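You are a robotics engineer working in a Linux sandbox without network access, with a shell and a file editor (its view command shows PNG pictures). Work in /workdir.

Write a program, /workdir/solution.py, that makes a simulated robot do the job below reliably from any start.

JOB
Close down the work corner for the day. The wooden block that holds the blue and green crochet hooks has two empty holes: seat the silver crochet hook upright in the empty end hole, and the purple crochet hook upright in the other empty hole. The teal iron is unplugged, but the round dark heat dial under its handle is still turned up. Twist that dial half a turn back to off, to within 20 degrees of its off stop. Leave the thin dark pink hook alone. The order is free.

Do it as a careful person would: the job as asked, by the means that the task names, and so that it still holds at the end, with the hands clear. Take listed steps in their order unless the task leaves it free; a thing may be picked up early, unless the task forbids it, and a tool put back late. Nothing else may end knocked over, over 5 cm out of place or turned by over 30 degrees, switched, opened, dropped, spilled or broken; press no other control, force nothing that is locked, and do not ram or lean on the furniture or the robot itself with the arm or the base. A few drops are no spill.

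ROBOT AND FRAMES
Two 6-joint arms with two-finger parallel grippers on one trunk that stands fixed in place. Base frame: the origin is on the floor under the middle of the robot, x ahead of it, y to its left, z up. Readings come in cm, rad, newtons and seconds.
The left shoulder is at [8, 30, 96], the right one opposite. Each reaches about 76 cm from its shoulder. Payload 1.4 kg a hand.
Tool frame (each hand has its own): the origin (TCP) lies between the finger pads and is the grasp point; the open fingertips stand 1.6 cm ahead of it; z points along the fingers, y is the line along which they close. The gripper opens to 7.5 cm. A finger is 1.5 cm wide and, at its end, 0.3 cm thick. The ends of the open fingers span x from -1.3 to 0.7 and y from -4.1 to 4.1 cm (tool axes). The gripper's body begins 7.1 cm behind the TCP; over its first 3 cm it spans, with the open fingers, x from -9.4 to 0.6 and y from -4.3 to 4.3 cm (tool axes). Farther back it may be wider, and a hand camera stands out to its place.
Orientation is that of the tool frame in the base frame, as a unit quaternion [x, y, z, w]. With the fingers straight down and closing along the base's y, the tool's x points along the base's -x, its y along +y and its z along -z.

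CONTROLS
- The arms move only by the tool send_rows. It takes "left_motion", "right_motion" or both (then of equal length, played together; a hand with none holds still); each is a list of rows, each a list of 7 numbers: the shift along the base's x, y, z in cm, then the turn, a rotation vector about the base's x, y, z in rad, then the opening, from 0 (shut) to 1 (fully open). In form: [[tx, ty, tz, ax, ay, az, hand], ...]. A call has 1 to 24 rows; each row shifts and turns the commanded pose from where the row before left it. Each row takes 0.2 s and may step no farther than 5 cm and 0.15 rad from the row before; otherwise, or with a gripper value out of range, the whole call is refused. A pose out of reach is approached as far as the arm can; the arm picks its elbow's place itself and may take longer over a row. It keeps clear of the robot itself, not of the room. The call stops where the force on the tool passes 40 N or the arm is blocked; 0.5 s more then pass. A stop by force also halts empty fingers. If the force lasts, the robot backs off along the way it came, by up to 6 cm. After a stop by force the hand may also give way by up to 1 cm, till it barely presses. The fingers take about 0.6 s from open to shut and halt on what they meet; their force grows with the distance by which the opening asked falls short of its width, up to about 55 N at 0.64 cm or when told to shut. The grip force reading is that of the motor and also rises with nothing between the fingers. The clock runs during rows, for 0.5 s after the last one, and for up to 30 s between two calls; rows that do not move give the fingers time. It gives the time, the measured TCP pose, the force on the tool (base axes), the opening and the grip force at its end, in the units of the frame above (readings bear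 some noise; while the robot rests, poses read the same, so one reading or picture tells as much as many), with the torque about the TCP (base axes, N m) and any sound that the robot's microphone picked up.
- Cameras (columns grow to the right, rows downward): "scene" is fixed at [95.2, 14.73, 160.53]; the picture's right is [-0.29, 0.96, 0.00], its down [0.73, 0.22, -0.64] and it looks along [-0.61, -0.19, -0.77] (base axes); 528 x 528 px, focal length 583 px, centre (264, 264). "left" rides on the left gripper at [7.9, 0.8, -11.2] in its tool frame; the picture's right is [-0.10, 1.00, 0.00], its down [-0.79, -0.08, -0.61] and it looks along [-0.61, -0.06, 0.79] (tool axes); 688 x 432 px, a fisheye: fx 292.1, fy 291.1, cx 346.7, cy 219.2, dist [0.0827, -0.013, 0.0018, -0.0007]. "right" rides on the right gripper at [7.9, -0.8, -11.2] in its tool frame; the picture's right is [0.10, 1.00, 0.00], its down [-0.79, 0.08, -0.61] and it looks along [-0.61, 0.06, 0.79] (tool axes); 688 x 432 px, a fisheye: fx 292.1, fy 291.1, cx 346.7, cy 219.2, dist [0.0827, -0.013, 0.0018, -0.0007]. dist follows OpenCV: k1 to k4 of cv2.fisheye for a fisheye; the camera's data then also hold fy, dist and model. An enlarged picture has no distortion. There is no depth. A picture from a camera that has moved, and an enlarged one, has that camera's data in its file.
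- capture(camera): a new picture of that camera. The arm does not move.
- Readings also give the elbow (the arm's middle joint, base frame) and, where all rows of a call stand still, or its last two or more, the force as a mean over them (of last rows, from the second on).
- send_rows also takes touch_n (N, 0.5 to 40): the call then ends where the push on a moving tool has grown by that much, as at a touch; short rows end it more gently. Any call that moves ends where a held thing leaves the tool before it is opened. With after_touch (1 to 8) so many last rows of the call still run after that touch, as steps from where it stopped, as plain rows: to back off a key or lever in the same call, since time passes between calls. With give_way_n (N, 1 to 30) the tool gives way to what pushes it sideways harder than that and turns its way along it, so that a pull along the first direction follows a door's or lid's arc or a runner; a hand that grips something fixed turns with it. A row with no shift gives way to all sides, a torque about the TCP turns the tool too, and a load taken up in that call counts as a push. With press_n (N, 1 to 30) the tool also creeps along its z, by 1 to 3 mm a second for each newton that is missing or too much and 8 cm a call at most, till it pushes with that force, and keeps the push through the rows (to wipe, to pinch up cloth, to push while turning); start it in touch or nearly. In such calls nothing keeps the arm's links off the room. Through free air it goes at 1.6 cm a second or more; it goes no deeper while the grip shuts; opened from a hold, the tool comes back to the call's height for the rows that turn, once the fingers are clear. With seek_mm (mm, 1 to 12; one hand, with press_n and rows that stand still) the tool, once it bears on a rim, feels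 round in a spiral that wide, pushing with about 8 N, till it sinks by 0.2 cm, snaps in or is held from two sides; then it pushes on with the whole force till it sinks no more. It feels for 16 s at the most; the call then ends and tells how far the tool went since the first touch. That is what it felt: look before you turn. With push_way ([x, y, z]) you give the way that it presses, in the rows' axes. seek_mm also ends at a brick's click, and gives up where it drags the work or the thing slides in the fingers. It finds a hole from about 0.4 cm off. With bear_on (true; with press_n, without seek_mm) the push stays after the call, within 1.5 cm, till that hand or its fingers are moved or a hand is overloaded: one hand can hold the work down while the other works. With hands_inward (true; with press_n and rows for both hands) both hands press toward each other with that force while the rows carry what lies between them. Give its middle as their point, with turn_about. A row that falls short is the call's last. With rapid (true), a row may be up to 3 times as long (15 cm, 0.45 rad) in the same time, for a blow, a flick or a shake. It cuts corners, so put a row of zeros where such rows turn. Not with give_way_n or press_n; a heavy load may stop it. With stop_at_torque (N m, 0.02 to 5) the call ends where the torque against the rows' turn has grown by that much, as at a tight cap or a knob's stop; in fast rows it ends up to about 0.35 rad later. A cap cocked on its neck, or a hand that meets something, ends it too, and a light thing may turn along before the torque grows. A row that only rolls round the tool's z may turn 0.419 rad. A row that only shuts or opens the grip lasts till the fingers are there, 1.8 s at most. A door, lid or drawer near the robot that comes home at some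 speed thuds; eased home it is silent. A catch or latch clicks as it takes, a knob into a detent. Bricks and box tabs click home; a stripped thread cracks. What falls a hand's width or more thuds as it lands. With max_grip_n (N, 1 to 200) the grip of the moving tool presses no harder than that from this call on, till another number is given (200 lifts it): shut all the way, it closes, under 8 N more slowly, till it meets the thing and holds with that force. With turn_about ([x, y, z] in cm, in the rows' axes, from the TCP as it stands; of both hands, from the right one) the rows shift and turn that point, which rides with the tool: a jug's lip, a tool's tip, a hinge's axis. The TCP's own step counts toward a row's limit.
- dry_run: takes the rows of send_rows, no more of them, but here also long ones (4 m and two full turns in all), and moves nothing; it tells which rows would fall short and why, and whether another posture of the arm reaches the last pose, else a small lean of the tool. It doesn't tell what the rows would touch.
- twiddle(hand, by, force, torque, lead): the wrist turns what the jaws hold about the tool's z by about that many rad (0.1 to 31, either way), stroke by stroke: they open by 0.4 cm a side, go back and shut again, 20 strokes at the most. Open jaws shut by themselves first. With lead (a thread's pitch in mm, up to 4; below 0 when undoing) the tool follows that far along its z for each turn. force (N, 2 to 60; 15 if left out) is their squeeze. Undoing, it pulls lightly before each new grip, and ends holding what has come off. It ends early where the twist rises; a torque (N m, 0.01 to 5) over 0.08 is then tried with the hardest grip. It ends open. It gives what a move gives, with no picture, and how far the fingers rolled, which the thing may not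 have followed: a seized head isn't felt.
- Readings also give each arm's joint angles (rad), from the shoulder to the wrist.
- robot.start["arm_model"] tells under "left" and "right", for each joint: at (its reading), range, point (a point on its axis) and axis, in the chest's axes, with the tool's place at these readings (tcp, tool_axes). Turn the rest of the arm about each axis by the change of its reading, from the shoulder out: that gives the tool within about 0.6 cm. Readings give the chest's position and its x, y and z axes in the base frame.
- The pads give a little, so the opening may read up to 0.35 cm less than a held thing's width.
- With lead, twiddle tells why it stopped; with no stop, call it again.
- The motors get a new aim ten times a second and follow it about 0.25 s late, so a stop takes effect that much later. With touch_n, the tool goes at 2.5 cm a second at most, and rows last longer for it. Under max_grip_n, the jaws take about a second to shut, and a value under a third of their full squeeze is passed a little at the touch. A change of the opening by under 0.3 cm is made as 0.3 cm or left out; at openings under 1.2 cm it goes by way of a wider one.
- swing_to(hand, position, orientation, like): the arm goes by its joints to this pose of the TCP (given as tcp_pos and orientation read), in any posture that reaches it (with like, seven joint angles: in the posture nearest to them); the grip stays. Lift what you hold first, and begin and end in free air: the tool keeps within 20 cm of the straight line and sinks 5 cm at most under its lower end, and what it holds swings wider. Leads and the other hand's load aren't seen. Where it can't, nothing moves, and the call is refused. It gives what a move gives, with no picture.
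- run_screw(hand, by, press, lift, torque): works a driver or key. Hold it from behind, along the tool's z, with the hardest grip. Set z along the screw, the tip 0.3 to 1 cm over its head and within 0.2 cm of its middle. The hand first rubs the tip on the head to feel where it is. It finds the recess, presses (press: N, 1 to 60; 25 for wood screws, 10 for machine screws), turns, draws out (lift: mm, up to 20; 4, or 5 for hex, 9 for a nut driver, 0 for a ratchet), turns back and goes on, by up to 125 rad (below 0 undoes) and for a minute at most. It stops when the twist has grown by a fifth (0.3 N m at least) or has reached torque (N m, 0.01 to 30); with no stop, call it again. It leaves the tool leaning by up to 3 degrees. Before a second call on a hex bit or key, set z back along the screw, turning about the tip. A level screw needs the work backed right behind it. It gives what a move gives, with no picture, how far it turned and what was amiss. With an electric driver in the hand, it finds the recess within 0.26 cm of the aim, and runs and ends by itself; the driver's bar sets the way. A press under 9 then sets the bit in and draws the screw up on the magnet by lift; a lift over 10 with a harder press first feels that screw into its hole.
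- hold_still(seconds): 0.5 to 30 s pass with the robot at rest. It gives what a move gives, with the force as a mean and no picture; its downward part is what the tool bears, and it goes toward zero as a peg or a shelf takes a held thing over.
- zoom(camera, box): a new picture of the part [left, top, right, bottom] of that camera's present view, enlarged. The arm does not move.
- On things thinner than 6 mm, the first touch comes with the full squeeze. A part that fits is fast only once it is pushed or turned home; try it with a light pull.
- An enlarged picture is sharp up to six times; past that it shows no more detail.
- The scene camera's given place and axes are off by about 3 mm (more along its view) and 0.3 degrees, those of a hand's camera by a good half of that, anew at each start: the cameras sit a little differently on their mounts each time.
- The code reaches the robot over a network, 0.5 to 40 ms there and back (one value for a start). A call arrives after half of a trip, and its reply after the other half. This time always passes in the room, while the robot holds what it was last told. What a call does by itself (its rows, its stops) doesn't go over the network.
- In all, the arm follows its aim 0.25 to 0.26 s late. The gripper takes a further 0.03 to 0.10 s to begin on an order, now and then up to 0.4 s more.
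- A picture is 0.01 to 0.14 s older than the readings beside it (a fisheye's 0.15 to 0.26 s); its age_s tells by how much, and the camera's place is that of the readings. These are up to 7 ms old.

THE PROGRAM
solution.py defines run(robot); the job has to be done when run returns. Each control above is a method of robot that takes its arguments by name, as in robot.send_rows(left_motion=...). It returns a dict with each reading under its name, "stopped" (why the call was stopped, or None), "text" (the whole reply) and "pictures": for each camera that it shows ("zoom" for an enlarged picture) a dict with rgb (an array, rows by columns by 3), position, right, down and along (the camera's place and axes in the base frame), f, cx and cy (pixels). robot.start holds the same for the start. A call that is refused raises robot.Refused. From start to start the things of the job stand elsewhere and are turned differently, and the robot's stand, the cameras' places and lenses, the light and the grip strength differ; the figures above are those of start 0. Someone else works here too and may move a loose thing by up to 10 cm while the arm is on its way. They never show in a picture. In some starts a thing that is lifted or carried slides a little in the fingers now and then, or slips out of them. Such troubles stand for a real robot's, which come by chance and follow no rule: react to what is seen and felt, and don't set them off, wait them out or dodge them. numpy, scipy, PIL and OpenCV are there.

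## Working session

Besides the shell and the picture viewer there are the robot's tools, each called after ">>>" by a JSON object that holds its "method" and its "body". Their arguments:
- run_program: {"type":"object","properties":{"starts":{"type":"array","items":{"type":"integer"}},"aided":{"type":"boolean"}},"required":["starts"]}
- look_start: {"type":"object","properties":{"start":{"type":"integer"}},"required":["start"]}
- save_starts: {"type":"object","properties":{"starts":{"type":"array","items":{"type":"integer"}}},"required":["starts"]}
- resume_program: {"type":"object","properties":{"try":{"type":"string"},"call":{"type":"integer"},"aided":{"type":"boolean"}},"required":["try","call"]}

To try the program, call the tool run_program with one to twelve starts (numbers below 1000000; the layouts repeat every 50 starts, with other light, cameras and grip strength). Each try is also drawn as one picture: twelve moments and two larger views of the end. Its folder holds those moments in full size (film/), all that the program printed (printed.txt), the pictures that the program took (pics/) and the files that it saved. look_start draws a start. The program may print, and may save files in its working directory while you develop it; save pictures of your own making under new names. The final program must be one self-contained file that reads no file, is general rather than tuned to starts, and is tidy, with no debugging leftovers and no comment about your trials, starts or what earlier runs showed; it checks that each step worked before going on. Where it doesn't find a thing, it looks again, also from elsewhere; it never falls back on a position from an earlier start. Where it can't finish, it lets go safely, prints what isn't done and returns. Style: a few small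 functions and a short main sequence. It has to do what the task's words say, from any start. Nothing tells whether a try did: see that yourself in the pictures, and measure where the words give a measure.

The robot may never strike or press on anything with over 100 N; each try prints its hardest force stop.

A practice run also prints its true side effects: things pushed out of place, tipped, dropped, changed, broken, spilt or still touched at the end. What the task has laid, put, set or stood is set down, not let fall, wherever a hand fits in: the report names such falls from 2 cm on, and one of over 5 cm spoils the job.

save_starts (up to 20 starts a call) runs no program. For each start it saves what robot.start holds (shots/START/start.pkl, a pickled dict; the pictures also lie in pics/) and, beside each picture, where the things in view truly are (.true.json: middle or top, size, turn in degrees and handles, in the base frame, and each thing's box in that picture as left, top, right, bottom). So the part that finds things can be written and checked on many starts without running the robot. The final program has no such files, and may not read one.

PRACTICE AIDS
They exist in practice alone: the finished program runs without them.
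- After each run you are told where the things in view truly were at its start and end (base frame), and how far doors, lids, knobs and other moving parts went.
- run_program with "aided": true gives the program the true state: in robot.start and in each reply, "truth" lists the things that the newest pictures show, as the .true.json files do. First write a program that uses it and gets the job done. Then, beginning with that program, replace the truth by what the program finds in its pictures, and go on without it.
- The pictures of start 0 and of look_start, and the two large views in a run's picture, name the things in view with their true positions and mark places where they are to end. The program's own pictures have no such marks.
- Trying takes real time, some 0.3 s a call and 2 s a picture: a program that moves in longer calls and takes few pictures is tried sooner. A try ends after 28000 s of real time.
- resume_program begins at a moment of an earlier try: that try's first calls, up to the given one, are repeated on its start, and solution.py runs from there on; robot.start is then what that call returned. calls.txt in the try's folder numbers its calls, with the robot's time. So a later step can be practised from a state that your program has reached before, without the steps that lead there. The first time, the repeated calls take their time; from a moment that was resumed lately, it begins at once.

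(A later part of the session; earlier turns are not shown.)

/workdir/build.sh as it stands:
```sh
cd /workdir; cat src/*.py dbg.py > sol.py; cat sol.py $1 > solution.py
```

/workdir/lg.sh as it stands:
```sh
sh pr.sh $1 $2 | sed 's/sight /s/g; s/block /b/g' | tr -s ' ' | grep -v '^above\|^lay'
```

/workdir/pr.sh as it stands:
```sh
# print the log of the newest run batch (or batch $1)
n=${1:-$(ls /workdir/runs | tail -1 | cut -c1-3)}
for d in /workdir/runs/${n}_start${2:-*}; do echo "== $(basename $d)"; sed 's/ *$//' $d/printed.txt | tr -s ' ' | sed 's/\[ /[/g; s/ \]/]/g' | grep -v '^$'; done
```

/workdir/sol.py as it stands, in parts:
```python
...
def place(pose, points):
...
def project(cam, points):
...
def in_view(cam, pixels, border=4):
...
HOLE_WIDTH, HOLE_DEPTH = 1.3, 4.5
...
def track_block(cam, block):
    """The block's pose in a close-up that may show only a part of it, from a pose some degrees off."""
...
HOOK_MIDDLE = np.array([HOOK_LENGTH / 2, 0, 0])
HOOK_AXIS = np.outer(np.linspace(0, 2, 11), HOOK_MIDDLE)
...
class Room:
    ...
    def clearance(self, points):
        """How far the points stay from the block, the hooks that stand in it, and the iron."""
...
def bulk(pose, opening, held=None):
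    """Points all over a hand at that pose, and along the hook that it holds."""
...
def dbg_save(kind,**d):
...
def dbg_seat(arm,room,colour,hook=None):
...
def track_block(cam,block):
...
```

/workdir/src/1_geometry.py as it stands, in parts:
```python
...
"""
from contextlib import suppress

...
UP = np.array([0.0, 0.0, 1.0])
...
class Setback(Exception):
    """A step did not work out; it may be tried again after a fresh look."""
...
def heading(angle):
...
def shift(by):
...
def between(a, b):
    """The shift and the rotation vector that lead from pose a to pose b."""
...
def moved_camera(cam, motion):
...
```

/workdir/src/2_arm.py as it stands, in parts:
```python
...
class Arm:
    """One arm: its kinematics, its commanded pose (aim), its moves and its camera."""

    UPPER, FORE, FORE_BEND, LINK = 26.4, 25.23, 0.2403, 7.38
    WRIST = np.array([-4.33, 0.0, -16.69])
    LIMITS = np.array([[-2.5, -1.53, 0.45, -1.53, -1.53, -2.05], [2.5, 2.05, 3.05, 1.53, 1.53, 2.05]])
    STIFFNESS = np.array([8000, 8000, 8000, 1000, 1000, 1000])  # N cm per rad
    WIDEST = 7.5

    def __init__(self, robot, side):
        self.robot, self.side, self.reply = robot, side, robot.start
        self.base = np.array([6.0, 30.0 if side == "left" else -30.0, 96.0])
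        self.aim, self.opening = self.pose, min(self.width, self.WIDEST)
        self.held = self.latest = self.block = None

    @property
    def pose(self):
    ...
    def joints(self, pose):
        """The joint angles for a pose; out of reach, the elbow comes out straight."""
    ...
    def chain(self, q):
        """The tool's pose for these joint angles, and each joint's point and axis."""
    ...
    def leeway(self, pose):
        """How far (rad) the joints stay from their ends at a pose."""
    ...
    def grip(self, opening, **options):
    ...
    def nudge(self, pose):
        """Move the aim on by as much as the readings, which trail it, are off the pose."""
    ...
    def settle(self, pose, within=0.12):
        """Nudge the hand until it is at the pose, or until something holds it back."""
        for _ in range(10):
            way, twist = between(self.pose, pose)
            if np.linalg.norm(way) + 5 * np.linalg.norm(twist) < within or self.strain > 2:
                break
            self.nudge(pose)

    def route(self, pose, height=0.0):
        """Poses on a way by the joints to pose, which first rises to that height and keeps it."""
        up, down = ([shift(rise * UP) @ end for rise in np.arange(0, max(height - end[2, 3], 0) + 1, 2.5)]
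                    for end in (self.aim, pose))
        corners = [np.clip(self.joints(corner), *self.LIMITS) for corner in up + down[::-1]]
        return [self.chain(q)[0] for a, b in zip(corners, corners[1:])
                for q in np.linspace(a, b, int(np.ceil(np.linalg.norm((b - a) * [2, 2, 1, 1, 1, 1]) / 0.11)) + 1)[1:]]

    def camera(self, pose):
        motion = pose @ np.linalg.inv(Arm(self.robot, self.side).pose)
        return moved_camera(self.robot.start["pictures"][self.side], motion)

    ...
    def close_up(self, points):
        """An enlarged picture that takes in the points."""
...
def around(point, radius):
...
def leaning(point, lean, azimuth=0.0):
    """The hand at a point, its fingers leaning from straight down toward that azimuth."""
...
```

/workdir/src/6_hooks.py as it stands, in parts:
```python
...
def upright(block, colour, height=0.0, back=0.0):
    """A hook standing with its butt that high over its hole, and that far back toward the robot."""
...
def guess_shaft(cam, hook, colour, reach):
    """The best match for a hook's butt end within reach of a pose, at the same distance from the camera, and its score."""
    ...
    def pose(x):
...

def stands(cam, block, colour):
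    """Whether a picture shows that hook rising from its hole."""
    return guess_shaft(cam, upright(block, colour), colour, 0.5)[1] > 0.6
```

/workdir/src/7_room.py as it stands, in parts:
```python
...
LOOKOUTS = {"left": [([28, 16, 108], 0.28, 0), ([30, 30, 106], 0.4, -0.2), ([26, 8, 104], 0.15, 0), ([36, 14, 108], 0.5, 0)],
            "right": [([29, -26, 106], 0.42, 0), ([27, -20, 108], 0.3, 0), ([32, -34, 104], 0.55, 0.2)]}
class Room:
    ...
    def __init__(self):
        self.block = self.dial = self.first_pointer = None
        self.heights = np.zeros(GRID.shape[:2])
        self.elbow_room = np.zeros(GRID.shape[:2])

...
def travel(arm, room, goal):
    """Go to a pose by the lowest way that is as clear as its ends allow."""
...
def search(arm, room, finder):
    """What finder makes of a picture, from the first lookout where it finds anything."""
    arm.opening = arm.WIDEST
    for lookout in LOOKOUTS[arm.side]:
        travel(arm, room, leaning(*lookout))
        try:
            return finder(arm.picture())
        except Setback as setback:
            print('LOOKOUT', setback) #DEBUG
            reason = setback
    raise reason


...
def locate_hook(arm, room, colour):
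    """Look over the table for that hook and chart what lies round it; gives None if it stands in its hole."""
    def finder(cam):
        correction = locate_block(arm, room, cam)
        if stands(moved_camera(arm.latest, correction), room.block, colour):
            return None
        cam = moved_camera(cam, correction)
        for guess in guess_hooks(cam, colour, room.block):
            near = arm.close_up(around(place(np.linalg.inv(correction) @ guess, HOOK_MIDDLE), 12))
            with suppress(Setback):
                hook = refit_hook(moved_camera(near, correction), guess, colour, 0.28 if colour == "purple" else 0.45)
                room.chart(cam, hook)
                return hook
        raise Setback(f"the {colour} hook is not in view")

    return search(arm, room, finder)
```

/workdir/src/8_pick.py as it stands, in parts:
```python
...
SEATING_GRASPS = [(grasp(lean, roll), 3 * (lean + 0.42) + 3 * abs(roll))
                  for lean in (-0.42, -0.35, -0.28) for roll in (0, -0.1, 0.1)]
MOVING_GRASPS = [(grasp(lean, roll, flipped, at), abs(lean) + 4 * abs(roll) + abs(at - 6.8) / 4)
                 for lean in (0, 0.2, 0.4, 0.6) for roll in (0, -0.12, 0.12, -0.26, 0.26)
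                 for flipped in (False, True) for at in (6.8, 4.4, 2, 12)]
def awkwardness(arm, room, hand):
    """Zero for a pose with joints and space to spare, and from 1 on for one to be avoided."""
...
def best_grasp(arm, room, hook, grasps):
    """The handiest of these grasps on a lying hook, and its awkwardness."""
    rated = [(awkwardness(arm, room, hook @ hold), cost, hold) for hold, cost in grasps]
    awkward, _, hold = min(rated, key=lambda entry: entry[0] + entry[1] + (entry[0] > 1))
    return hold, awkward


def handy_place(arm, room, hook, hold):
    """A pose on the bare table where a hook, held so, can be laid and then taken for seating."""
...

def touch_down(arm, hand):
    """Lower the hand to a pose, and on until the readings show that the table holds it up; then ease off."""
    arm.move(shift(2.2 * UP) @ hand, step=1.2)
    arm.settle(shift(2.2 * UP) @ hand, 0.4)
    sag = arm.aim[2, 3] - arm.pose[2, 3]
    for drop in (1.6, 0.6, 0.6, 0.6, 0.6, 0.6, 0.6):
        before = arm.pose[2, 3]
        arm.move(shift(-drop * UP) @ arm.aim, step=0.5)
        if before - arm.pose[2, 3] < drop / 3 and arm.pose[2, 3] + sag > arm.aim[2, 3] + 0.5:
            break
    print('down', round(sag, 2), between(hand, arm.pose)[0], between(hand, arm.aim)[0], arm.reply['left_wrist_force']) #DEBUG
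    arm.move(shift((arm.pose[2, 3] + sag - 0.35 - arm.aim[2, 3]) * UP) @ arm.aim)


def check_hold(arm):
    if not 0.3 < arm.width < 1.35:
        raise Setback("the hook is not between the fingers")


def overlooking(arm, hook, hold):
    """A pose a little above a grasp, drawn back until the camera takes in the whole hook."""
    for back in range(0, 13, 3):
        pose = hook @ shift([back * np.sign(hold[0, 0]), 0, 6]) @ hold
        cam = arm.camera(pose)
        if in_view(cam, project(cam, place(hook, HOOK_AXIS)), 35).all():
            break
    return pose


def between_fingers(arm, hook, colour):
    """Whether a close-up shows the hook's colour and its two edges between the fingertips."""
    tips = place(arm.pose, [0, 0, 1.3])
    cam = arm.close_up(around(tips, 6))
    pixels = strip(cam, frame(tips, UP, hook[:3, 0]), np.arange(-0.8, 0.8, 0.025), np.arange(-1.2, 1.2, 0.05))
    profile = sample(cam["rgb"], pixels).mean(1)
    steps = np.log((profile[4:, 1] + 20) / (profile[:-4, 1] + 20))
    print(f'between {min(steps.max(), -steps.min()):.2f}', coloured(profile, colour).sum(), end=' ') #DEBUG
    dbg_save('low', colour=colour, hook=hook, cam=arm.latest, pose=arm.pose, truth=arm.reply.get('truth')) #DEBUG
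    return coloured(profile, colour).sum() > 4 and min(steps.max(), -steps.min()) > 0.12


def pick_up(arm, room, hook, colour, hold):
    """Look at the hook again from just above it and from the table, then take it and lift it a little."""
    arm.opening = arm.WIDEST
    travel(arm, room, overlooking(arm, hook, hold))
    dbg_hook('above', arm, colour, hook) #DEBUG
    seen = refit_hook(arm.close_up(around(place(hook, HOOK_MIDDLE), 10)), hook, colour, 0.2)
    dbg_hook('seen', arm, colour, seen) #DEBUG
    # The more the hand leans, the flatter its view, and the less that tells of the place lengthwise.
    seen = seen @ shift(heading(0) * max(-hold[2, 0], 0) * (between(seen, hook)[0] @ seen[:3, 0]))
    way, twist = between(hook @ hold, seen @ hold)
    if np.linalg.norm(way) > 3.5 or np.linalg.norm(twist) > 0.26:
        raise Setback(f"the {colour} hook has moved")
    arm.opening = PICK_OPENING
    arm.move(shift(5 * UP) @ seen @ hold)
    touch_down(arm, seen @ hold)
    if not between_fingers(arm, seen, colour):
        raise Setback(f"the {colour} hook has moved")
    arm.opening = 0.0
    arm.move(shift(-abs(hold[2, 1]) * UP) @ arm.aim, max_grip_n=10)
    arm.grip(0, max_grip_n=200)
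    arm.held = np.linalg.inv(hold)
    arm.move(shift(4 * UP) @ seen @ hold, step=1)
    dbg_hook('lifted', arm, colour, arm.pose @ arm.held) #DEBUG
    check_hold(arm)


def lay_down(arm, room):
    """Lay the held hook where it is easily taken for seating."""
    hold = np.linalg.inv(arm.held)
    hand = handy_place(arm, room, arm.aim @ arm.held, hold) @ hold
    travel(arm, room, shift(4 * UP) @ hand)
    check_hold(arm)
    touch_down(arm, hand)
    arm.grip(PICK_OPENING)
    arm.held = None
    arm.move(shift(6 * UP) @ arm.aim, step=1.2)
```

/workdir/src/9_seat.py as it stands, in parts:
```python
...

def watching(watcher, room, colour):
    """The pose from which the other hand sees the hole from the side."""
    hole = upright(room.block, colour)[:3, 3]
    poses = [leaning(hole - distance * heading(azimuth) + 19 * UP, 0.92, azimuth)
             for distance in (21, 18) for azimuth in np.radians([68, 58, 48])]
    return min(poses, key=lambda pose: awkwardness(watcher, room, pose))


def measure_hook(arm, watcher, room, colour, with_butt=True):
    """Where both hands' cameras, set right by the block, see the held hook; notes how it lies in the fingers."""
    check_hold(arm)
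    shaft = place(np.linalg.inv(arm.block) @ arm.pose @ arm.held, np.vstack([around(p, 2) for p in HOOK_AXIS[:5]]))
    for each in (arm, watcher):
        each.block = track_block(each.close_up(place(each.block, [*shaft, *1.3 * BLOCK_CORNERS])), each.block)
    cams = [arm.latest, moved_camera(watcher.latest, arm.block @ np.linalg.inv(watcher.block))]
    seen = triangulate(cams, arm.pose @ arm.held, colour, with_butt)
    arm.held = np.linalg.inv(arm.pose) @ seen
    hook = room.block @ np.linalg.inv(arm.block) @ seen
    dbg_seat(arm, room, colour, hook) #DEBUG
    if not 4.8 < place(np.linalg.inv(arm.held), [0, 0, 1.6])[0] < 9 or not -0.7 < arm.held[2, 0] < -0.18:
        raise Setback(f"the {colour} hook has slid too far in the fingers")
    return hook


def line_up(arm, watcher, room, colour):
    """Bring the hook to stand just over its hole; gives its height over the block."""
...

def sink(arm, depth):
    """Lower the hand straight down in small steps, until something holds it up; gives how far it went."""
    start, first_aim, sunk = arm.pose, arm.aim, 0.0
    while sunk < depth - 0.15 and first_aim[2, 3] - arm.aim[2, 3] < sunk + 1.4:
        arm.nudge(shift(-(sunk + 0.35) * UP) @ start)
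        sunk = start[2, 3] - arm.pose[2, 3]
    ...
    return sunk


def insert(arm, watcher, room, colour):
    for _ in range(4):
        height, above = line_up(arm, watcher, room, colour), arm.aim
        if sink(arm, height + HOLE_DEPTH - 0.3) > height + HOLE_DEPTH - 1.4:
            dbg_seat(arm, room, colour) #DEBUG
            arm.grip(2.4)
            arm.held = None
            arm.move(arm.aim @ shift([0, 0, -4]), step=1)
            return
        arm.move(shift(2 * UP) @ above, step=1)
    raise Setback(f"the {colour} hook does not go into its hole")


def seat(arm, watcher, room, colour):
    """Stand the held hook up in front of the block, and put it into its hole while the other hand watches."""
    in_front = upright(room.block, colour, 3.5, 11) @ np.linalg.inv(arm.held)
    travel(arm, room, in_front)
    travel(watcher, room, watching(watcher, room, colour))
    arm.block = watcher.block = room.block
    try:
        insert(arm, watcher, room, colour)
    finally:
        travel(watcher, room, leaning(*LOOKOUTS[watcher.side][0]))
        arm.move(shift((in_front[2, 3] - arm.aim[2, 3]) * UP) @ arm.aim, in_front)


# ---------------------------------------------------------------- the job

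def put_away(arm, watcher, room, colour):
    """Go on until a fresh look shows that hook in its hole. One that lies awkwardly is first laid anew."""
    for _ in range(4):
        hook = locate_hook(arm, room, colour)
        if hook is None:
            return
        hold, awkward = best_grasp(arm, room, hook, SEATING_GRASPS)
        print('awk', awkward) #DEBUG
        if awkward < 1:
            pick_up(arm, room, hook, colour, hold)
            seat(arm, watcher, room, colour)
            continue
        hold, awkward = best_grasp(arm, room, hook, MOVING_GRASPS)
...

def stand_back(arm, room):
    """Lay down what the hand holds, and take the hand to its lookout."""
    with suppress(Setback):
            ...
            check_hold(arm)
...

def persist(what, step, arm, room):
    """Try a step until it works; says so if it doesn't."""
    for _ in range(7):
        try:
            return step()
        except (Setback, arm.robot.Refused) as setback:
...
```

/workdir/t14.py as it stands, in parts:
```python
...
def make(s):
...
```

>>> {"method": "run_program", "body": {"starts": [27,24,3], "aided": true}}

```text
start 27: the program ran to its end; ended at 209 s after 156 calls; force stops 0; side effects: none; picture: runs/021_start27/film.png
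truly, at the start (base frame, cm): iron heat dial middle [43.0, -27.5, 81.9], turned to 180.0 degrees (shut 0.0, open 270.0); crochet hook middle [39.1, -1.0, 74.4], turned -29.0 degrees; fourth hook slot top [52.0, 4.0, 75.0], turned -90.0 degrees; crochet hook middle [42.0, 25.6, 74.4], turned 13.0 degrees; third hook slot top [52.0, 8.0, 75.0], turned -90.0 degrees; iron middle [43.0, -26.0, 81.6], turned -90.0 degrees; yarn scale tare button middle [33.4, 38.5, 75.9], slid to -0.0 (shut 0.0, open 0.2); crochet hook middle [52.0, 16.0, 82.5], turned 9.0 degrees; yarn scale middle [42.0, 44.0, 74.9], turned -90.0 degrees; crochet hook middle [51.5, 12.5, 82.4], turned 136.0 degrees; hook stand middle [52.0, 10.0, 76.7], turned -90.0 degrees; bead bowl middle [63.0, 26.0, 76.6], turned -90.0 degrees; granny square middle [65.0, 42.0, 74.3], its own corners [[57.1, 45.0, 74.3], [62.0, 34.1, 74.3], [72.9, 39.0, 74.3], [68.0, 49.9, 74.3]], 100% lying open; cotton lining middle [69.5, -30.4, 75.3], its own corners [[59.6, -19.7, 75.3], [58.5, -39.1, 75.3], [78.1, -40.4, 75.7], [79.3, -21.0, 75.3]], 100% lying open; felt pressing mat middle [69.0, -24.5, 74.6], turned -90.0 degrees; crochet hook middle [68.0, 8.0, 74.2], turned -90.0 degrees
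truly, at the end (base frame, cm): iron heat dial middle [43.0, -27.5, 81.9], turned to 0.6 degrees (shut 0.0, open 270.0); crochet hook middle [39.1, -1.0, 74.4], turned -29.0 degrees; fourth hook slot top [52.1, 4.0, 75.0], turned -90.0 degrees; crochet hook middle [52.1, 8.1, 82.5], turned 66.0 degrees; third hook slot top [52.1, 8.0, 75.0], turned -90.0 degrees; iron middle [43.0, -26.0, 81.6], turned -90.0 degrees; crochet hook middle [51.5, 12.5, 82.4], turned 136.0 degrees; crochet hook middle [52.0, 16.0, 82.5], turned 147.0 degrees; yarn scale tare button middle [33.4, 38.5, 75.9], slid to -0.0 (shut 0.0, open 0.2); hook stand middle [52.1, 10.0, 76.7], turned -90.0 degrees; yarn scale middle [42.0, 44.0, 74.9], turned -90.0 degrees
truly, parts that move: iron heat dial turns from 0 (shut) to 270 (open) degrees: 180 at the start, -0 to 180 on the way, 0.6 at the end; yarn scale tare button slides from 0 (shut) to 2 (open) mm: -0 at the start, -0 to -0 on the way, -0 at the end

start 24: the program ran to its end; ended at 365 s after 258 calls; force stops 0; side effects: none; picture: runs/021_start24/film.png
truly, at the start (base frame, cm): iron heat dial middle [48.0, -27.5, 81.9], turned to 180.0 degrees (shut 0.0, open 270.0); crochet hook middle [43.2, 4.8, 74.4], turned -63.0 degrees; fourth hook slot top [57.0, 4.0, 75.0], turned -90.0 degrees; crochet hook middle [52.2, 27.7, 74.4], turned 126.0 degrees; third hook slot top [57.0, 8.0, 75.0], turned -90.0 degrees; iron middle [48.0, -26.0, 81.6], turned -90.0 degrees; yarn scale tare button middle [38.4, 38.5, 75.9], slid to -0.0 (shut 0.0, open 0.2); yarn scale middle [47.0, 44.0, 74.9], turned -90.0 degrees; crochet hook middle [57.0, 16.0, 82.5], turned 9.0 degrees; crochet hook middle [56.5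, 12.5, 82.4], turned 136.0 degrees; hook stand middle [57.0, 10.0, 76.7], turned -90.0 degrees; bead bowl middle [68.0, 26.0, 76.6], turned -90.0 degrees; granny square middle [70.0, 42.0, 74.3], its own corners [[62.1, 45.0, 74.3], [67.0, 34.1, 74.3], [77.9, 39.0, 74.3], [73.0, 49.9, 74.3]], 100% lying open; cotton lining middle [74.5, -30.4, 75.3], its own corners [[64.6, -19.7, 75.3], [63.5, -39.1, 75.3], [83.1, -40.4, 75.7], [84.3, -21.0, 75.3]], 100% lying open; felt pressing mat middle [74.0, -24.5, 74.6], turned -90.0 degrees; crochet hook middle [73.0, 8.0, 74.2], turned -90.0 degrees
truly, at the end (base frame, cm): iron heat dial middle [48.1, -27.5, 81.9], turned to 0.6 degrees (shut 0.0, open 270.0); crochet hook middle [57.1, 4.2, 82.5], turned -155.0 degrees; fourth hook slot top [57.0, 4.0, 75.0], turned -90.0 degrees; crochet hook middle [56.9, 8.2, 82.5], turned 55.0 degrees; third hook slot top [57.0, 8.0, 75.0], turned -90.0 degrees; iron middle [48.1, -26.0, 81.6], turned -90.0 degrees; crochet hook middle [56.4, 12.5, 82.4], turned 136.0 degrees; crochet hook middle [57.0, 16.0, 82.5], turned -129.0 degrees; yarn scale tare button middle [38.4, 38.5, 75.9], slid to -0.0 (shut 0.0, open 0.2); hook stand middle [57.0, 10.0, 76.7], turned -90.0 degrees
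truly, parts that move: iron heat dial turns from 0 (shut) to 270 (open) degrees: 180 at the start, -0 to 180 on the way, 0.6 at the end; yarn scale tare button slides from 0 (shut) to 2 (open) mm: -0 at the start, -0 to -0 on the way, -0 at the end

start 3: the program ran to its end; ended at 341 s after 246 calls; force stops 0; side effects: none; picture: runs/021_start3/film.png
truly, at the start (base frame, cm): iron heat dial middle [53.0, -17.5, 81.9], turned to 180.0 degrees (shut 0.0, open 270.0); crochet hook middle [41.2, 12.1, 74.4], turned 104.0 degrees; fourth hook slot top [62.0, 14.0, 75.0], turned -90.0 degrees; crochet hook middle [55.9, 39.0, 74.4], turned 1.0 degrees; third hook slot top [62.0, 18.0, 75.0], turned -90.0 degrees; iron middle [53.0, -16.0, 81.6], turned -90.0 degrees; yarn scale tare button middle [43.4, 48.5, 75.9], slid to -0.0 (shut 0.0, open 0.2); crochet hook middle [62.0, 26.0, 82.5], turned 9.0 degrees; crochet hook middle [61.5, 22.5, 82.4], turned 136.0 degrees; hook stand middle [62.0, 20.0, 76.7], turned -90.0 degrees; yarn scale middle [52.0, 54.0, 74.9], turned -90.0 degrees; bead bowl middle [73.0, 36.0, 76.6], turned -90.0 degrees; crochet hook middle [78.0, 18.0, 74.2], turned -90.0 degrees; cotton lining middle [79.5, -20.4, 75.3], its own corners [[69.6, -9.7, 75.3], [68.5, -29.1, 75.3], [88.1, -30.4, 75.7], [89.3, -11.0, 75.3]], 100% lying open; granny square middle [75.0, 52.0, 74.3], its own corners [[67.1, 55.0, 74.3], [72.0, 44.1, 74.3], [82.9, 49.0, 74.3], [78.0, 59.9, 74.3]], 100% lying open; felt pressing mat middle [79.0, -14.5, 74.6], turned -90.0 degrees
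truly, at the end (base frame, cm): iron heat dial middle [53.0, -17.5, 81.9], turned to 0.4 degrees (shut 0.0, open 270.0); crochet hook middle [61.9, 14.0, 82.5], turned -161.0 degrees; fourth hook slot top [62.0, 14.0, 75.0], turned -90.0 degrees; crochet hook middle [62.5, 17.4, 82.4], turned -54.0 degrees; third hook slot top [62.0, 18.0, 75.0], turned -90.0 degrees; iron middle [53.0, -16.0, 81.6], turned -90.0 degrees; crochet hook middle [61.5, 22.5, 82.4], turned 136.0 degrees; crochet hook middle [62.0, 26.0, 82.5], turned -101.0 degrees
truly, parts that move: iron heat dial turns from 0 (shut) to 270 (open) degrees: 180 at the start, 0.4 to 180 on the way, 0.4 at the end; yarn scale tare button slides from 0 (shut) to 2 (open) mm: -0 at the start, -0 to -0 on the way, -0 at the end
```

```bash
cd /workdir && sh lg.sh | grep -v '^pressed\|^pushed' | sed 's/ seen .*//; s/ true .*err/ err/; s/ tip .*\] \[(/ [(/' | cut -c1-170
```

```text
== 021_start24
turned 0 [(180.0, [48.0, -27.5])]
turned 98 [(90.0, [48.0, -27.5])]
turned 182 [(0.6, [48.1, -27.5])]
b0.98 s0.21 purple [0.8] fit 0.56 awk inf
move 0.0 [-0.39 0. -0.92] 7.423069347693841
fit 0.39
down -0.65 [0.16 0.04 -0.22] [-0.29 -0.1 -1.37] [-1.6, 0.0, 4.4]
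between 0.45 14 lifted [51.24 27.58 77.75] 127 w 0.68 ([51.4, 27.4, 78.0], 127.0, 1)
down -0.53 [0.08 -0.12 -0.17] [-0.29 -0.16 -1.79] [-2.9, 0.0, 7.9]
b0.97 s0.22 purple [0.72] fit 0.60 awk 0.0
fit 0.51
down -0.41 [0.1 -0.1 0.45] [-0.25 -0.34 -0.51] [-0.6, 1.6, 4.1]
between 0.72 15 lifted [46.43 20.95 77.76] 85 w 0.68 ([46.3, 21.5, 77.3], 84.0, 2)
b0.99 b0.97 s1.46 s1.46 butt [-11.22 3.02 5.87] ax [-0.01 0.01] grip [5.65 0.14 0.12] err [-0.15 0.07 0.12]
b0.92 b0.95 s1.42 s1.33 butt [-0.18 0.04 2.29] ax [0.01 -0.01] grip [5.51 0.13 0.26] err [0.07 -0.04 0.14]
b0.92 b0.96 s1.32 s0.99 butt [0.04 0.16 0.77] ax [-0. 0.] grip [5.52 0.15 0.23] err [0.03 -0.03 0.12]
b0.93 b0.96 s1.31 s0.97 butt [0.05 0.14 0.81] ax [-0.01 0.] grip [5.52 0.15 0.16] err [-0. -0.04 0.16]
b0.95 b0.95 s1.32 s0.99 butt [0.02 0.09 0.75] ax [0.01 -0.] grip [5.51 0.15 0.24] err [0.02 -0.02 0.1]
sunk 5.14 of 4.95 5.6
true [-0.1 0.1 3.] [57.0, 10.0, 76.7] -90.0
b0.97 s0.81 b0.96 s0.25 silver [0.55, 0.75, 0.54, 0.49] fit 0.63 awk 1.2677558605150152
move 0.0 [0. 0. -1.] 6.8
fit 0.61
down -0.53 [0.03 -0.04 0.08] [-0.32 -0.03 -1.28] [-1.4, 1.5, 5.0]
between 0.34 48 lifted [42.01 5.61 77.64] -63 w 0.8 ([42.1, 4.7, 77.5], -63.0, 3)
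down 0.43 [0.46 -0.28 -0.21] [0.23 -0.13 -1.58] [-1.3, 1.4, 5.2]
b0.96 s0.25 silver [0.61, 0.58, 0.49, 0.4] fit 0.66 awk 0.0
fit 0.59
MOVED silver [42.6, 8.7, 74.4] [46.7, 16.9, 74.4] tcp [42.1 10.3 80.98] 3.0
down -0.54 [0.02 0.08 0.21] [-0.29 -0. -1.11] [-2.9, 3.7, 4.8]
between 0.03 48 seating the silver hook: the silver hook has moved
b0.97 s0.24 silver [0.66, 0.68, 0.54, 0.49] fit 0.67 awk 1.3051883833297935
move 0.0 [0. 0.12 -0.99] 6.8
fit 0.62
down -0.01 [0.49 -0.08 -0.12] [0.15 -0.32 -1.42] [-2.8, 0.2, 6.1]
between 0.37 48 lifted [45.53 17.05 77.7] -90 w 0.8 ([45.6, 17.1, 77.8], -90.0, 3)
down -0.43 [0.08 -0.2 -0.09] [-0.33 -0.03 -1.11] [-1.6, -0.3, 4.7]
b0.97 s0.25 silver [0.67, 0.76, 0.5, 0.49] fit 0.65 awk 0.0
fit 0.60
down -0.66 [0.02 0.09 -0.24] [-0.27 0.03 -1.96] [-3.9, 1.8, 7.1]
between 0.58 48 lifted [43.91 17.83 77.9] -98 w 0.8 ([44.0, 16.9, 78.1], -99.0, 1)
b0.97 b0.95 s1.25 s1.29 butt [-10.91 3.17 4.41] ax [-0.04 -0.01] grip [6.3 0.13 0.35] err [0.18 0.05 0.05]
b0.97 b0.91 s1.11 s1.39 butt [-0.05 -0.52 2.51] ax [-0.03 0.03] grip [6.27 0.16 0.34] err [0.04 0.11 0.16]
b0.98 b0.90 s1.08 s1.41 butt [-0.1 -0.11 2.47] ax [-0. -0.01] grip [6.2 0.14 0.13] err [0.08 0.1 0.12]
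b0.98 b0.90 s1.22 s1.30 butt [0.1 -0.01 0.81] ax [-0.01 -0.] grip [6.2 0.16 0.32] err [0.04 0.08 0.16]
sunk 4.89 of 5.01 4.9
true [0. 0. 3.2] [57.0, 10.0, 76.7] -90.0
b0.96 s0.88
== 021_start27
turned 0 [(180.0, [43.0, -27.5])]
turned 96 [(90.5, [43.0, -27.5])]
turned 184 [(0.6, [43.0, -27.5])]
b0.75 s0.20 purple [0.77] fit 0.51 awk 0.007578927909049121
fit 0.50
down -0.55 [-0.2 -0.01 -0.64] [-0.27 0.01 -1.89] [-3.2, -0.4, 5.4]
between 0.49 16 lifted [41.74 25.87 77.7] 15 w 0.69 ([41.8, 25.9, 78.1], 13.0, 1)
TIGHT WAY [3.7, 3.7, 3.7, 3.7, 3.7, 2.1]
seating the purple hook: the left hand has no clear way
down -0.15 [-0.16 -0.13 -0.31] [-0.42 -0.24 -1.56] [-3.5, 1.4, 6.6]
b0.74 s0.20 purple [0.77] fit 0.53 awk 0.0
fit 0.51
down 0.11 [0.08 -0.03 -0.25] [-0.13 0.05 -1.37] [-2.0, 0.7, 5.3]
between 0.87 15 lifted [39.02 19.19 77.92] 63 w 0.69 ([39.3, 19.4, 78.1], 62.0, 2)
b0.87 b0.97 s1.36 s1.33 butt [-10.08 2.26 2.12] ax [0.02 -0.08] grip [6.39 -0.03 -0.48] err [-0.14 -0.17 0.14]
b0.89 b0.97 s1.35 s1.36 butt [0.26 0.15 2.55] ax [-0. 0.01] grip [6.25 -0.03 -0.33] err [0.06 -0.06 0.2]
b0.96 b0.96 s1.26 s1.17 butt [0.18 0.03 0.87] ax [-0. 0.] grip [6.25 -0.03 -0.33] err [0.06 -0.07 0.12]
b0.96 b0.95 s1.25 s1.16 butt [0.07 0.08 0.8] ax [-0. 0.] grip [6.25 -0.02 -0.34] err [0.04 -0.02 0.15]
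sunk -0.15 of 5.0 1.4
b0.85 b0.97 s1.36 s1.38 butt [0.08 0. 2.78] ax [-0. 0.01] grip [6.25 -0.02 -0.34] err [0.07 -0.04 0.13]
b0.96 b0.96 s1.29 s1.15 butt [0.04 -0.02 0.86] ax [-0. -0.] grip [6.25 -0.02 -0.31] err [0.04 -0.04 0.21]
sunk 5.31 of 5.06 6.3
true [-0.1 0.1 3.] [52.1, 10.0, 76.7] -90.0
b0.80 s0.69 b0.79 s0.71
== 021_start3
turned 0 [(180.0, [53.0, -17.5])]
turned 98 [(89.6, [53.0, -17.5])]
turned 182 [(0.4, [53.0, -17.5])]
b0.92 s0.22 purple [0.61] fit 0.43 awk inf
move 0.0 [0.2 0. -0.98] 6.482129070727902
fit 0.42
down 0.42 [0.78 0.1 1.59] [0.37 -0.06 0.95] [-1.2, -0.8, 2.0]
between 0.24 16 lifted [56.04 39.18 77.92] -2 w 0.1 ([55.9, 39.0, 74.4], 1.0, 0)
seating the purple hook: the hook is not between the fingers
b0.96 s0.22 purple [0.58] fit 0.46 awk inf
move 0.0 [0.2 0. -0.98] 6.482129070727902
fit 0.42
down -0.83 [-0.18 -0.06 0.03] [-0.19 0.05 -1.4] [-2.5, -1.6, 6.2]
between 0.25 14 lifted [55.54 39.19 77.1] -2 w 0.67 ([55.2, 39.2, 77.0], 0.0, 1)
down -0.38 [0.09 -0.01 -0.02] [-0.22 -0.08 -1.19] [-1.4, 0.7, 5.2]
b0.96 s0.22 purple [0.73] fit 0.52 awk 0.13948483914574225
fit 0.46
down -0.48 [-0.1 -0.08 0.43] [-0.12 0.31 -0.67] [-6.0, 0.5, 5.0]
between 0.63 15 lifted [48.95 27.33 77.56] -85 w 0.67 ([48.7, 27.3, 77.1], -83.0, 0)
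b0.95 b0.97 s1.39 s1.26 butt [-10.76 1.76 3.42] ax [0.06 0.01] grip [5.88 -0.09 0.19] err [-0.08 0.02 0.25]
b0.94 b0.95 s1.36 s1.30 butt [0.12 -0.39 2.58] ax [-0.01 0.01] grip [5.83 -0.09 0.19] err [0.03 -0.02 0.13]
b0.90 b0.93 s1.26 s1.05 butt [-0.07 -0.03 0.78] ax [0.01 -0.] grip [5.83 -0.04 0.18] err [0.01 -0.05 0.13]
sunk 4.9 of 4.98 5.25
true [0. 0.2 3.2] [62.0, 20.0, 76.7] -90.0
b0.96 s0.69 b0.95 s0.23 silver [0.54, 0.41, 0.34, 0.32] fit 0.67 awk inf
move 0.0 [0. 0. -1.] 6.8
fit 0.59
down -0.56 [0.02 -0.07 0.09] [-0.23 0. -1.24] [-2.2, 1.4, 5.2]
between 0.35 48 lifted [41.28 12.04 77.66] 102 w 0.79 ([41.0, 12.5, 77.5], 104.0, 2)
down -0.57 [-0.08 0.06 0.03] [-0.25 0.19 -1.25] [-0.9, -0.9, 5.1]
b0.95 s0.23 silver [0.66, 0.46, 0.39, 0.32] fit 0.63 awk 0.0
fit 0.62
down -0.6 [-0.11 0.01 -0.39] [-0.08 0.05 -1.69] [-6.6, -0.4, 4.5]
between 0.56 48 lifted [45.31 19.64 77.93] 80 w 0.79 ([45.6, 19.8, 78.2], 82.0, 1)
b0.90 b0.94 s1.20 s1.29 butt [-10.74 1.75 2.65] ax [-0. 0.05] grip [6.64 -0.03 0.18] err [-0.1 0.09 -0.01]
b0.87 b0.90 s1.12 s1.42 butt [0.17 -0.45 2.66] ax [0. 0.] grip [6.44 -0.03 0.17] err [-0. 0.07 0.21]
b0.97 b0.87 s1.03 s1.29 butt [0.06 0.09 0.92] ax [0.01 -0.] grip [6.44 -0. 0.33] err [0.02 -0.03 0.16]
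sunk 0.16 of 5.12 1.75
b0.98 b0.89 s1.09 s1.45 butt [0.04 0.12 2.67] ax [-0. 0.] grip [6.39 -0.05 0.1] err [0.01 0.05 0.12]
b0.99 b0.86 s1.04 s1.30 butt [0. -0.05 0.89] ax [0. -0.] grip [6.38 -0. 0.31] err [0.03 0.03 0.24]
sunk 5.21 of 5.09 6.3
true [-0.1 -0.1 3.] [62.0, 20.0, 76.7] -90.0
b0.95 s0.85
```

```bash
cd /workdir && python3 - <<'EOF'
p='src/1_geometry.py'; s=open(p).read()
s=s.replace("import suppress","import contextmanager, suppress")
open(p,'w').write(s)

p='src/2_arm.py'; s=open(p).read()
a=s.index('    def route'); b=s.index('    def camera')
s=s[:a]+'''    def sink(self, depth, step):
        """Lower the hand straight down in steps; where something holds it up, ease off. Gives how far it went."""
        start, free_aim, sunk = self.pose, self.aim, 0.0
        while sunk < depth - step / 2:
            if free_aim[2, 3] - self.aim[2, 3] > (1.1 if sunk > 0.5 else self.SLACK):
                print('held up', self.reply['left_wrist_force'], end=' ') #DEBUG
                self.move(shift(-0.4 * UP) @ free_aim)
                break
            self.nudge(shift(-(sunk + step) * UP) @ start)
            before, sunk = sunk, start[2, 3] - self.pose[2, 3]
            print(f'{sunk:.1f}', end=' ') #DEBUG
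            free_aim = self.aim if sunk > before + 0.4 * step else free_aim
        print('sunk', round(sunk, 2), 'of', round(depth, 2), between(start, self.pose)[0]) #DEBUG
        return sunk

    def route(self, pose, height=0.0):
        """Poses within the joints' ranges on a way to pose, which first rises to that height and keeps it."""
        corners = [self.aim, *(shift(max(height - end[2, 3], 0) * UP) @ end for end in (self.aim, pose)), pose]
        corners = [np.r_[np.clip(self.joints(corner), *self.LIMITS), corner[:3, 3]] for corner in corners]
        way = []
        for a, b in zip(corners, corners[1:]):
            count = np.linalg.norm((b - a) * [14, 14, 9, 9, 9, 9, 0.2, 0.2, 0.2])
            for *q, x, y, z in np.linspace(a, b, int(np.ceil(count)) + 1)[1:]:
                hand = self.chain(q)[0]
                hand[:3, 3] = x, y, z
                way.append(self.chain(np.clip(self.joints(hand), *self.LIMITS))[0])
        return way

'''+s[b:]
s=s.replace('''    WIDEST = 7.5
''','''    SLACK = 2.7  # how far the aim may move before the joints' friction lets the hand follow
    WIDEST = 7.5
''')
s=s.replace("self.strain > 2:","self.strain > self.SLACK:")
open(p,'w').write(s)

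p='src/6_hooks.py'; s=open(p).read()
s=s[:s.index('def stands')]
open(p,'w').write(s)

p='src/7_room.py'; s=open(p).read()
s=s.replace('''    """Look over the table for that hook and chart what lies round it; gives None if it stands in its hole."""''','''    """Look over the table for that hook, and chart what lies round it."""''')
s=s.replace('''        if stands(moved_camera(arm.latest, correction), room.block, colour):
            return None
''','')
s=s.replace('''        self.heights = np.zeros''','''        self.inserted = set()
        self.heights = np.zeros''')
open(p,'w').write(s)

p='src/8_pick.py'; s=open(p).read()
a=s.index('def touch_down'); b=s.index('def check_hold')
s=s[:a]+'''def touch_down(arm, hand):
    """Lower the hand to about that pose: until the table holds it up."""
    arm.move(shift(2.4 * UP) @ hand, step=1.2)
    arm.settle(shift(2.4 * UP) @ hand, 0.4)
    arm.sink(4.6, 0.6)


'''+s[b:]
open(p,'w').write(s)

p='src/9_seat.py'; s=open(p).read()
a=s.index('def watching'); b=s.index('def measure_hook')
s=s[:a]+'''@contextmanager
def watched(watcher, room, colour):
    """Keep the other hand where it sees that hook's hole from the side."""
    hole = upright(room.block, colour)[:3, 3]
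    poses = [leaning(hole - distance * heading(azimuth) + 19 * UP, 0.92, azimuth)
             for distance in (21, 18) for azimuth in np.radians([68, 58, 48])]
    try:
        travel(watcher, room, min(poses, key=lambda pose: awkwardness(watcher, room, pose)))
        watcher.block = room.block
        yield
    finally:
        travel(watcher, room, leaning(*LOOKOUTS[watcher.side][0]))


def stands(watcher, colour):
    """Whether the watching hand sees that hook rise from its hole."""
    cam = watcher.close_up(around(watcher.block[:3, 3], 11))
    dbg_save('stands', cam=cam, block=watcher.block, colour=colour) #DEBUG
    return guess_shaft(cam, upright(track_block(cam, watcher.block), colour), colour, 0.5)[1] > 0.55


'''+s[b:]
a=s.index('def sink'); b=s.index('def stand_back')
s=s[:a]+'''def insert(arm, watcher, room, colour):
    """Lower the hook into its hole and let go of it there; if it meets the block's top, line it up anew."""
    for _ in range(4):
        height, above = line_up(arm, watcher, room, colour), arm.aim
        if arm.sink(height + HOLE_DEPTH - 0.2, 0.35) > height + HOLE_DEPTH - 1.4:
            dbg_seat(arm, room, colour) #DEBUG
            room.inserted.add(colour)
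            arm.held = None
            arm.grip(2.4)
            arm.move(arm.aim @ shift([0, 0, -4]), step=1)
            return
        arm.move(shift(2 * UP) @ above, step=1)
    raise Setback(f"the {colour} hook does not go into its hole")


def seat(arm, watcher, room, colour):
    """Stand the held hook up in front of the block, and put it into its hole while the other hand watches."""
    in_front = upright(room.block, colour, 3.5, 11) @ np.linalg.inv(arm.held)
    travel(arm, room, in_front)
    arm.block = room.block
    with watched(watcher, room, colour):
        print('empty?', stands(watcher, colour)) #DEBUG
        try:
            insert(arm, watcher, room, colour)
        finally:
            arm.move(shift((in_front[2, 3] - arm.aim[2, 3]) * UP) @ arm.aim, in_front)
        if not stands(watcher, colour):
            raise Setback(f"the {colour} hook is not seen to stand in its hole")


# ---------------------------------------------------------------- the job

def take_for_seating(arm, room, colour):
    """Pick that hook up by its shaft. One that lies awkwardly is first laid anew."""
    for _ in range(3):
        hook = locate_hook(arm, room, colour)
        hold, awkward = best_grasp(arm, room, hook, SEATING_GRASPS)
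        print('awk', round(awkward, 2)) #DEBUG
        if awkward < 1:
            return pick_up(arm, room, hook, colour, hold)
        hold, awkward = best_grasp(arm, room, hook, MOVING_GRASPS)
        print('move', round(awkward, 2), hold[:3, 2], round(hold[0, 3])) #DEBUG
        if awkward == np.inf:
            raise Setback(f"the {colour} hook is out of reach")
        pick_up(arm, room, hook, colour, hold)
        lay_down(arm, room)
    raise Setback(f"the {colour} hook still lies awkwardly")


def put_away(arm, watcher, room, colour):
    if colour in room.inserted:
        with watched(watcher, room, colour):
            if stands(watcher, colour):
                return
    take_for_seating(arm, room, colour)
    seat(arm, watcher, room, colour)


'''+s[b:]
open(p,'w').write(s)
EOF
sh build.sh; cat > t15.py <<'EOF'
import t14,sol
from t14 import *
def one(a):
    x=t14.one(a)
    if not x: return
    s,k,c,kind,*_,h=x; r,room=make(s); out=[]
    class A(Arm):
        def move(self,*poses,**k):
            for p in poses:
                w,t=between(self.aim,p); self.aim=p
                if len(poses)>1 and (np.linalg.norm(w)>6 or np.linalg.norm(t)>.3): out.append(('jump',round(np.linalg.norm(w)),round(np.linalg.norm(t),2)))
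    L=A(R,'left'); L.aim=leaning(*LOOKOUTS['left'][0])
    sol.print=lambda *a,**k: out.append((N,min(a[1])))
    def go(n,p,arm=L):
        global N; N=n
        try: travel(arm,room,p)
        except Setback: pass
        if np.linalg.norm(between(arm.aim,p)[0])>.5: out.append((n,'off',round(np.linalg.norm(between(arm.aim,p)[0]),1)))
        arm.aim=p
    def pick(h,hold):
        L.opening=7.5; go('over',overlooking(L,h,hold))
        for z in (5,2.4):
            if L.leeway(shift(z*UP)@h@hold)<0: out.append(('reach',z))
        L.opening=0; L.held=np.linalg.inv(hold); L.aim=shift(4*UP)@h@hold
    if kind=='move':
        hold,_=best_grasp(L,room,h,MOVING_GRASPS); pick(h,hold); h=handy_place(L,room,h,hold); go('lay',shift(4*UP)@h@hold); L.held=None; L.aim=shift(6*UP)@h@hold
        if L.leeway(L.aim)<0: out.append(('reach6',))
        L.opening=7.5; go('home',leaning(*LOOKOUTS['left'][0]))
    hold,_=best_grasp(L,room,h,SEATING_GRASPS); pick(h,hold); go('front',upright(room.block,c,3.5,11)@hold)
    for z in (3,-4.5):
        if L.leeway(upright(room.block,c,z)@hold)<0.15: out.append(('hole',z,L.leeway(upright(room.block,c,z)@hold)))
    L.held=None; go('home2',leaning(*LOOKOUTS['left'][0]))
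    W=A(R,'right'); W.aim=leaning(*LOOKOUTS['right'][0]); N='watch'
    with watched(W,room,c): pass
    return a,out
if __name__=='__main__':
    for x in Pool(2).map(one,[(s,k) for s in range(35) for k in range(6)]):
        if x and x[1]: print(x)
EOF
time python3 t15.py | sed 's/np.float64//g' | tr '\n' ' '
```

```text
multiprocessing.pool.RemoteTraceback: 
"""
Traceback (most recent call last):
  File "/workdir/t15.py", line 26, in one
    hold,_=best_grasp(L,room,h,MOVING_GRASPS); pick(h,hold); h=handy_place(L,room,h,hold); go('lay',shift(4*UP)@h@hold); L.held=None; L.aim=shift(6*UP)@h@hold
                                               ~~~~^^^^^^^^
  File "/workdir/t15.py", line 21, in pick
    L.opening=7.5; go('over',overlooking(L,h,hold))
                   ~~^^^^^^^^^^^^^^^^^^^^^^^^^^^^^^
  File "/workdir/t15.py", line 16, in go
    try: travel(arm,room,p)
         ~~~~~~^^^^^^^^^^^^
  File "/workdir/sol.py", line 739, in travel
    if ways[-1][0] > 0: print('TIGHT WAY', [round(float(w[0]), 1) for w in ways]) #DEBUG
                        ~~~~~^^^^^^^^^^^^^^^^^^^^^^^^^^^^^^^^^^^^^^^^^^^^^^^^^^^^
  File "/workdir/t15.py", line 13, in <lambda>
    sol.print=lambda *a,**k: out.append((N,min(a[1])))
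                                         ^
NameError: cannot access free variable 'N' where it is not associated with a value in enclosing scope
"""

The above exception was the direct cause of the following exception:

Traceback (most recent call last):
  File "/workdir/t15.py", line 37, in <module>
    for x in Pool(2).map(one,[(s,k) for s in range(35) for k in range(6)]):
             ~~~~~~~~~~~^^^^^^^^^^^^^^^^^^^^^^^^^^^^^^^^^^^^^^^^^^^^^^^^^^
NameError: cannot access free variable 'N' where it is not associated with a value in enclosing scope

real	2m59.544s
user	5m24.776s
sys	0m5.962s
```

```bash
cd /workdir && sed -i "s/; out=\[\]/; out=[]; N=['']/; s/global N; N=n/N[0]=n/; s/N='watch'/N[0]='watch'/; s/append((N,min/append((N[0],min/" t15.py && time python3 t15.py | sed "s/np.float64//g; s/[][()', ]\+/ /g" | tr '\n' ';'
```

```text
 0 4 jump 7 0.1 ; 8 2 over 2.9 over off 45.2 ; 20 2 lay 0.7 ;
real	3m4.895s
user	5m49.676s
sys	0m6.153s
```

```bash
cd /workdir && python3 - <<'EOF'
from t14 import *
x=one((8,2)); h=x[-1]; r,room=make(8); print(x[:8],place(h,HOOK_MIDDLE),h[:2,0],room.block[:3,3])
hold,_=best_grasp(L,room,h,MOVING_GRASPS); print(hold)
P=overlooking(L,h,hold)
for z in (0,3,6,9,12,15): print(z,room.clearance(bulk(shift(z*UP)@P,7.5)),L.leeway(shift(z*UP)@P))
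EOF
```

```text
(8, 2, 'purple', 'move', np.float64(0.5936718215108121), np.float64(0.38661789320392526), np.float64(0.11971220728891936), np.float64(0.0)) [58.98 32.09 74.4 ] [0.21 0.98] [57.  15.  79.5]
[[ 0.92 -0.   -0.39  7.42]
 [-0.05 -0.99 -0.11  0.18]
 [-0.39  0.12 -0.91  1.35]
 [ 0.    0.    0.    1.  ]]
0 6.708199538293811 -0.2097
3 7.798449321876886 -0.2097
6 8.977720850933421 -0.2097
9 10.215229835876105 -0.2097
12 11.492178148347165 -0.24744821042853515
15 12.796764655881137 -0.2960311042305379
```

```bash
cd /workdir && python3 - <<'EOF'
p='src/2_arm.py'; s=open(p).read()
s=s.replace("[-2.5, -1.53, 0.45,","[-2.5, -1.53, 0.55,")
open(p,'w').write(s)
p='src/8_pick.py'; s=open(p).read()
a=s.index('def overlooking'); b=s.index('def between_fingers')
s=s[:a]+'''def overlooking(arm, hook, hold):
    """A pose a little above a grasp, drawn back until the camera takes in the whole hook."""
    def drawbacks(pose):
        cam = arm.camera(pose)
        return max(-arm.leeway(pose), 0), np.sum(~in_view(cam, project(cam, place(hook, HOOK_AXIS)), 35))

    return min((hook @ shift([back * np.sign(hold[0, 0]), 0, 6]) @ hold for back in range(0, 13, 3)), key=drawbacks)


'''+s[b:]
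s=s.replace("arm.move(shift(5 * UP) @ seen @ hold)","arm.move(shift(4 * UP) @ seen @ hold)")
s=s.replace("arm.move(shift(6 * UP) @ arm.aim, step=1.2)","arm.move(shift(5 * UP) @ arm.aim, step=1.2)")
s=s.replace('''    """The handiest of these grasps on a lying hook, and its awkwardness."""
    rated = [(awkwardness(arm, room, hook @ hold), cost, hold) for hold, cost in grasps]
''','''    """The handiest of these grasps on a lying hook, and its awkwardness. After setbacks the choice varies."""
    rated = [(awkwardness(arm, room, hook @ hold), cost + np.random.rand() * (room.setbacks // 2) / 2, hold)
             for hold, cost in grasps]
''')
open(p,'w').write(s)
p='src/7_room.py'; s=open(p).read()
s=s.replace("        self.inserted = set()\n","        self.inserted, self.setbacks = set(), 0\n")
s=s.replace('''    """What finder makes of a picture, from the first lookout where it finds anything."""
    arm.opening = arm.WIDEST
    for lookout in LOOKOUTS[arm.side]:
''','''    """What finder makes of a picture, from the first lookout where it finds anything. Setbacks change their order."""
    arm.opening, lookouts, first = arm.WIDEST, LOOKOUTS[arm.side], room.setbacks // 3
    for lookout in lookouts[first:] + lookouts[:first]:
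''')
open(p,'w').write(s)
p='src/9_seat.py'; s=open(p).read()
s=s.replace("    for _ in range(7):\n        try:\n            return step()","    for room.setbacks in range(10):\n        try:\n            return step()")
open(p,'w').write(s)
EOF
sh build.sh; python3 -c "import solution"; cat > lg.sh <<'EOF'
sh pr.sh $1 $2 | sed 's/sight /s/g; s/block /b/g' | tr -s ' ' | grep -v '^above\|^lay\|^pressed\|^pushed\|^turned [09]' | sed 's/ seen .*//; s/ true .*err.*//; s/ tip .*\] \[(/ [(/; s/^\(-\?[0-9]\.[0-9] \)\+//; s/ ax .* grip/ grip/' | cut -c1-${3:-170}
EOF
```

```text
(no output)
```

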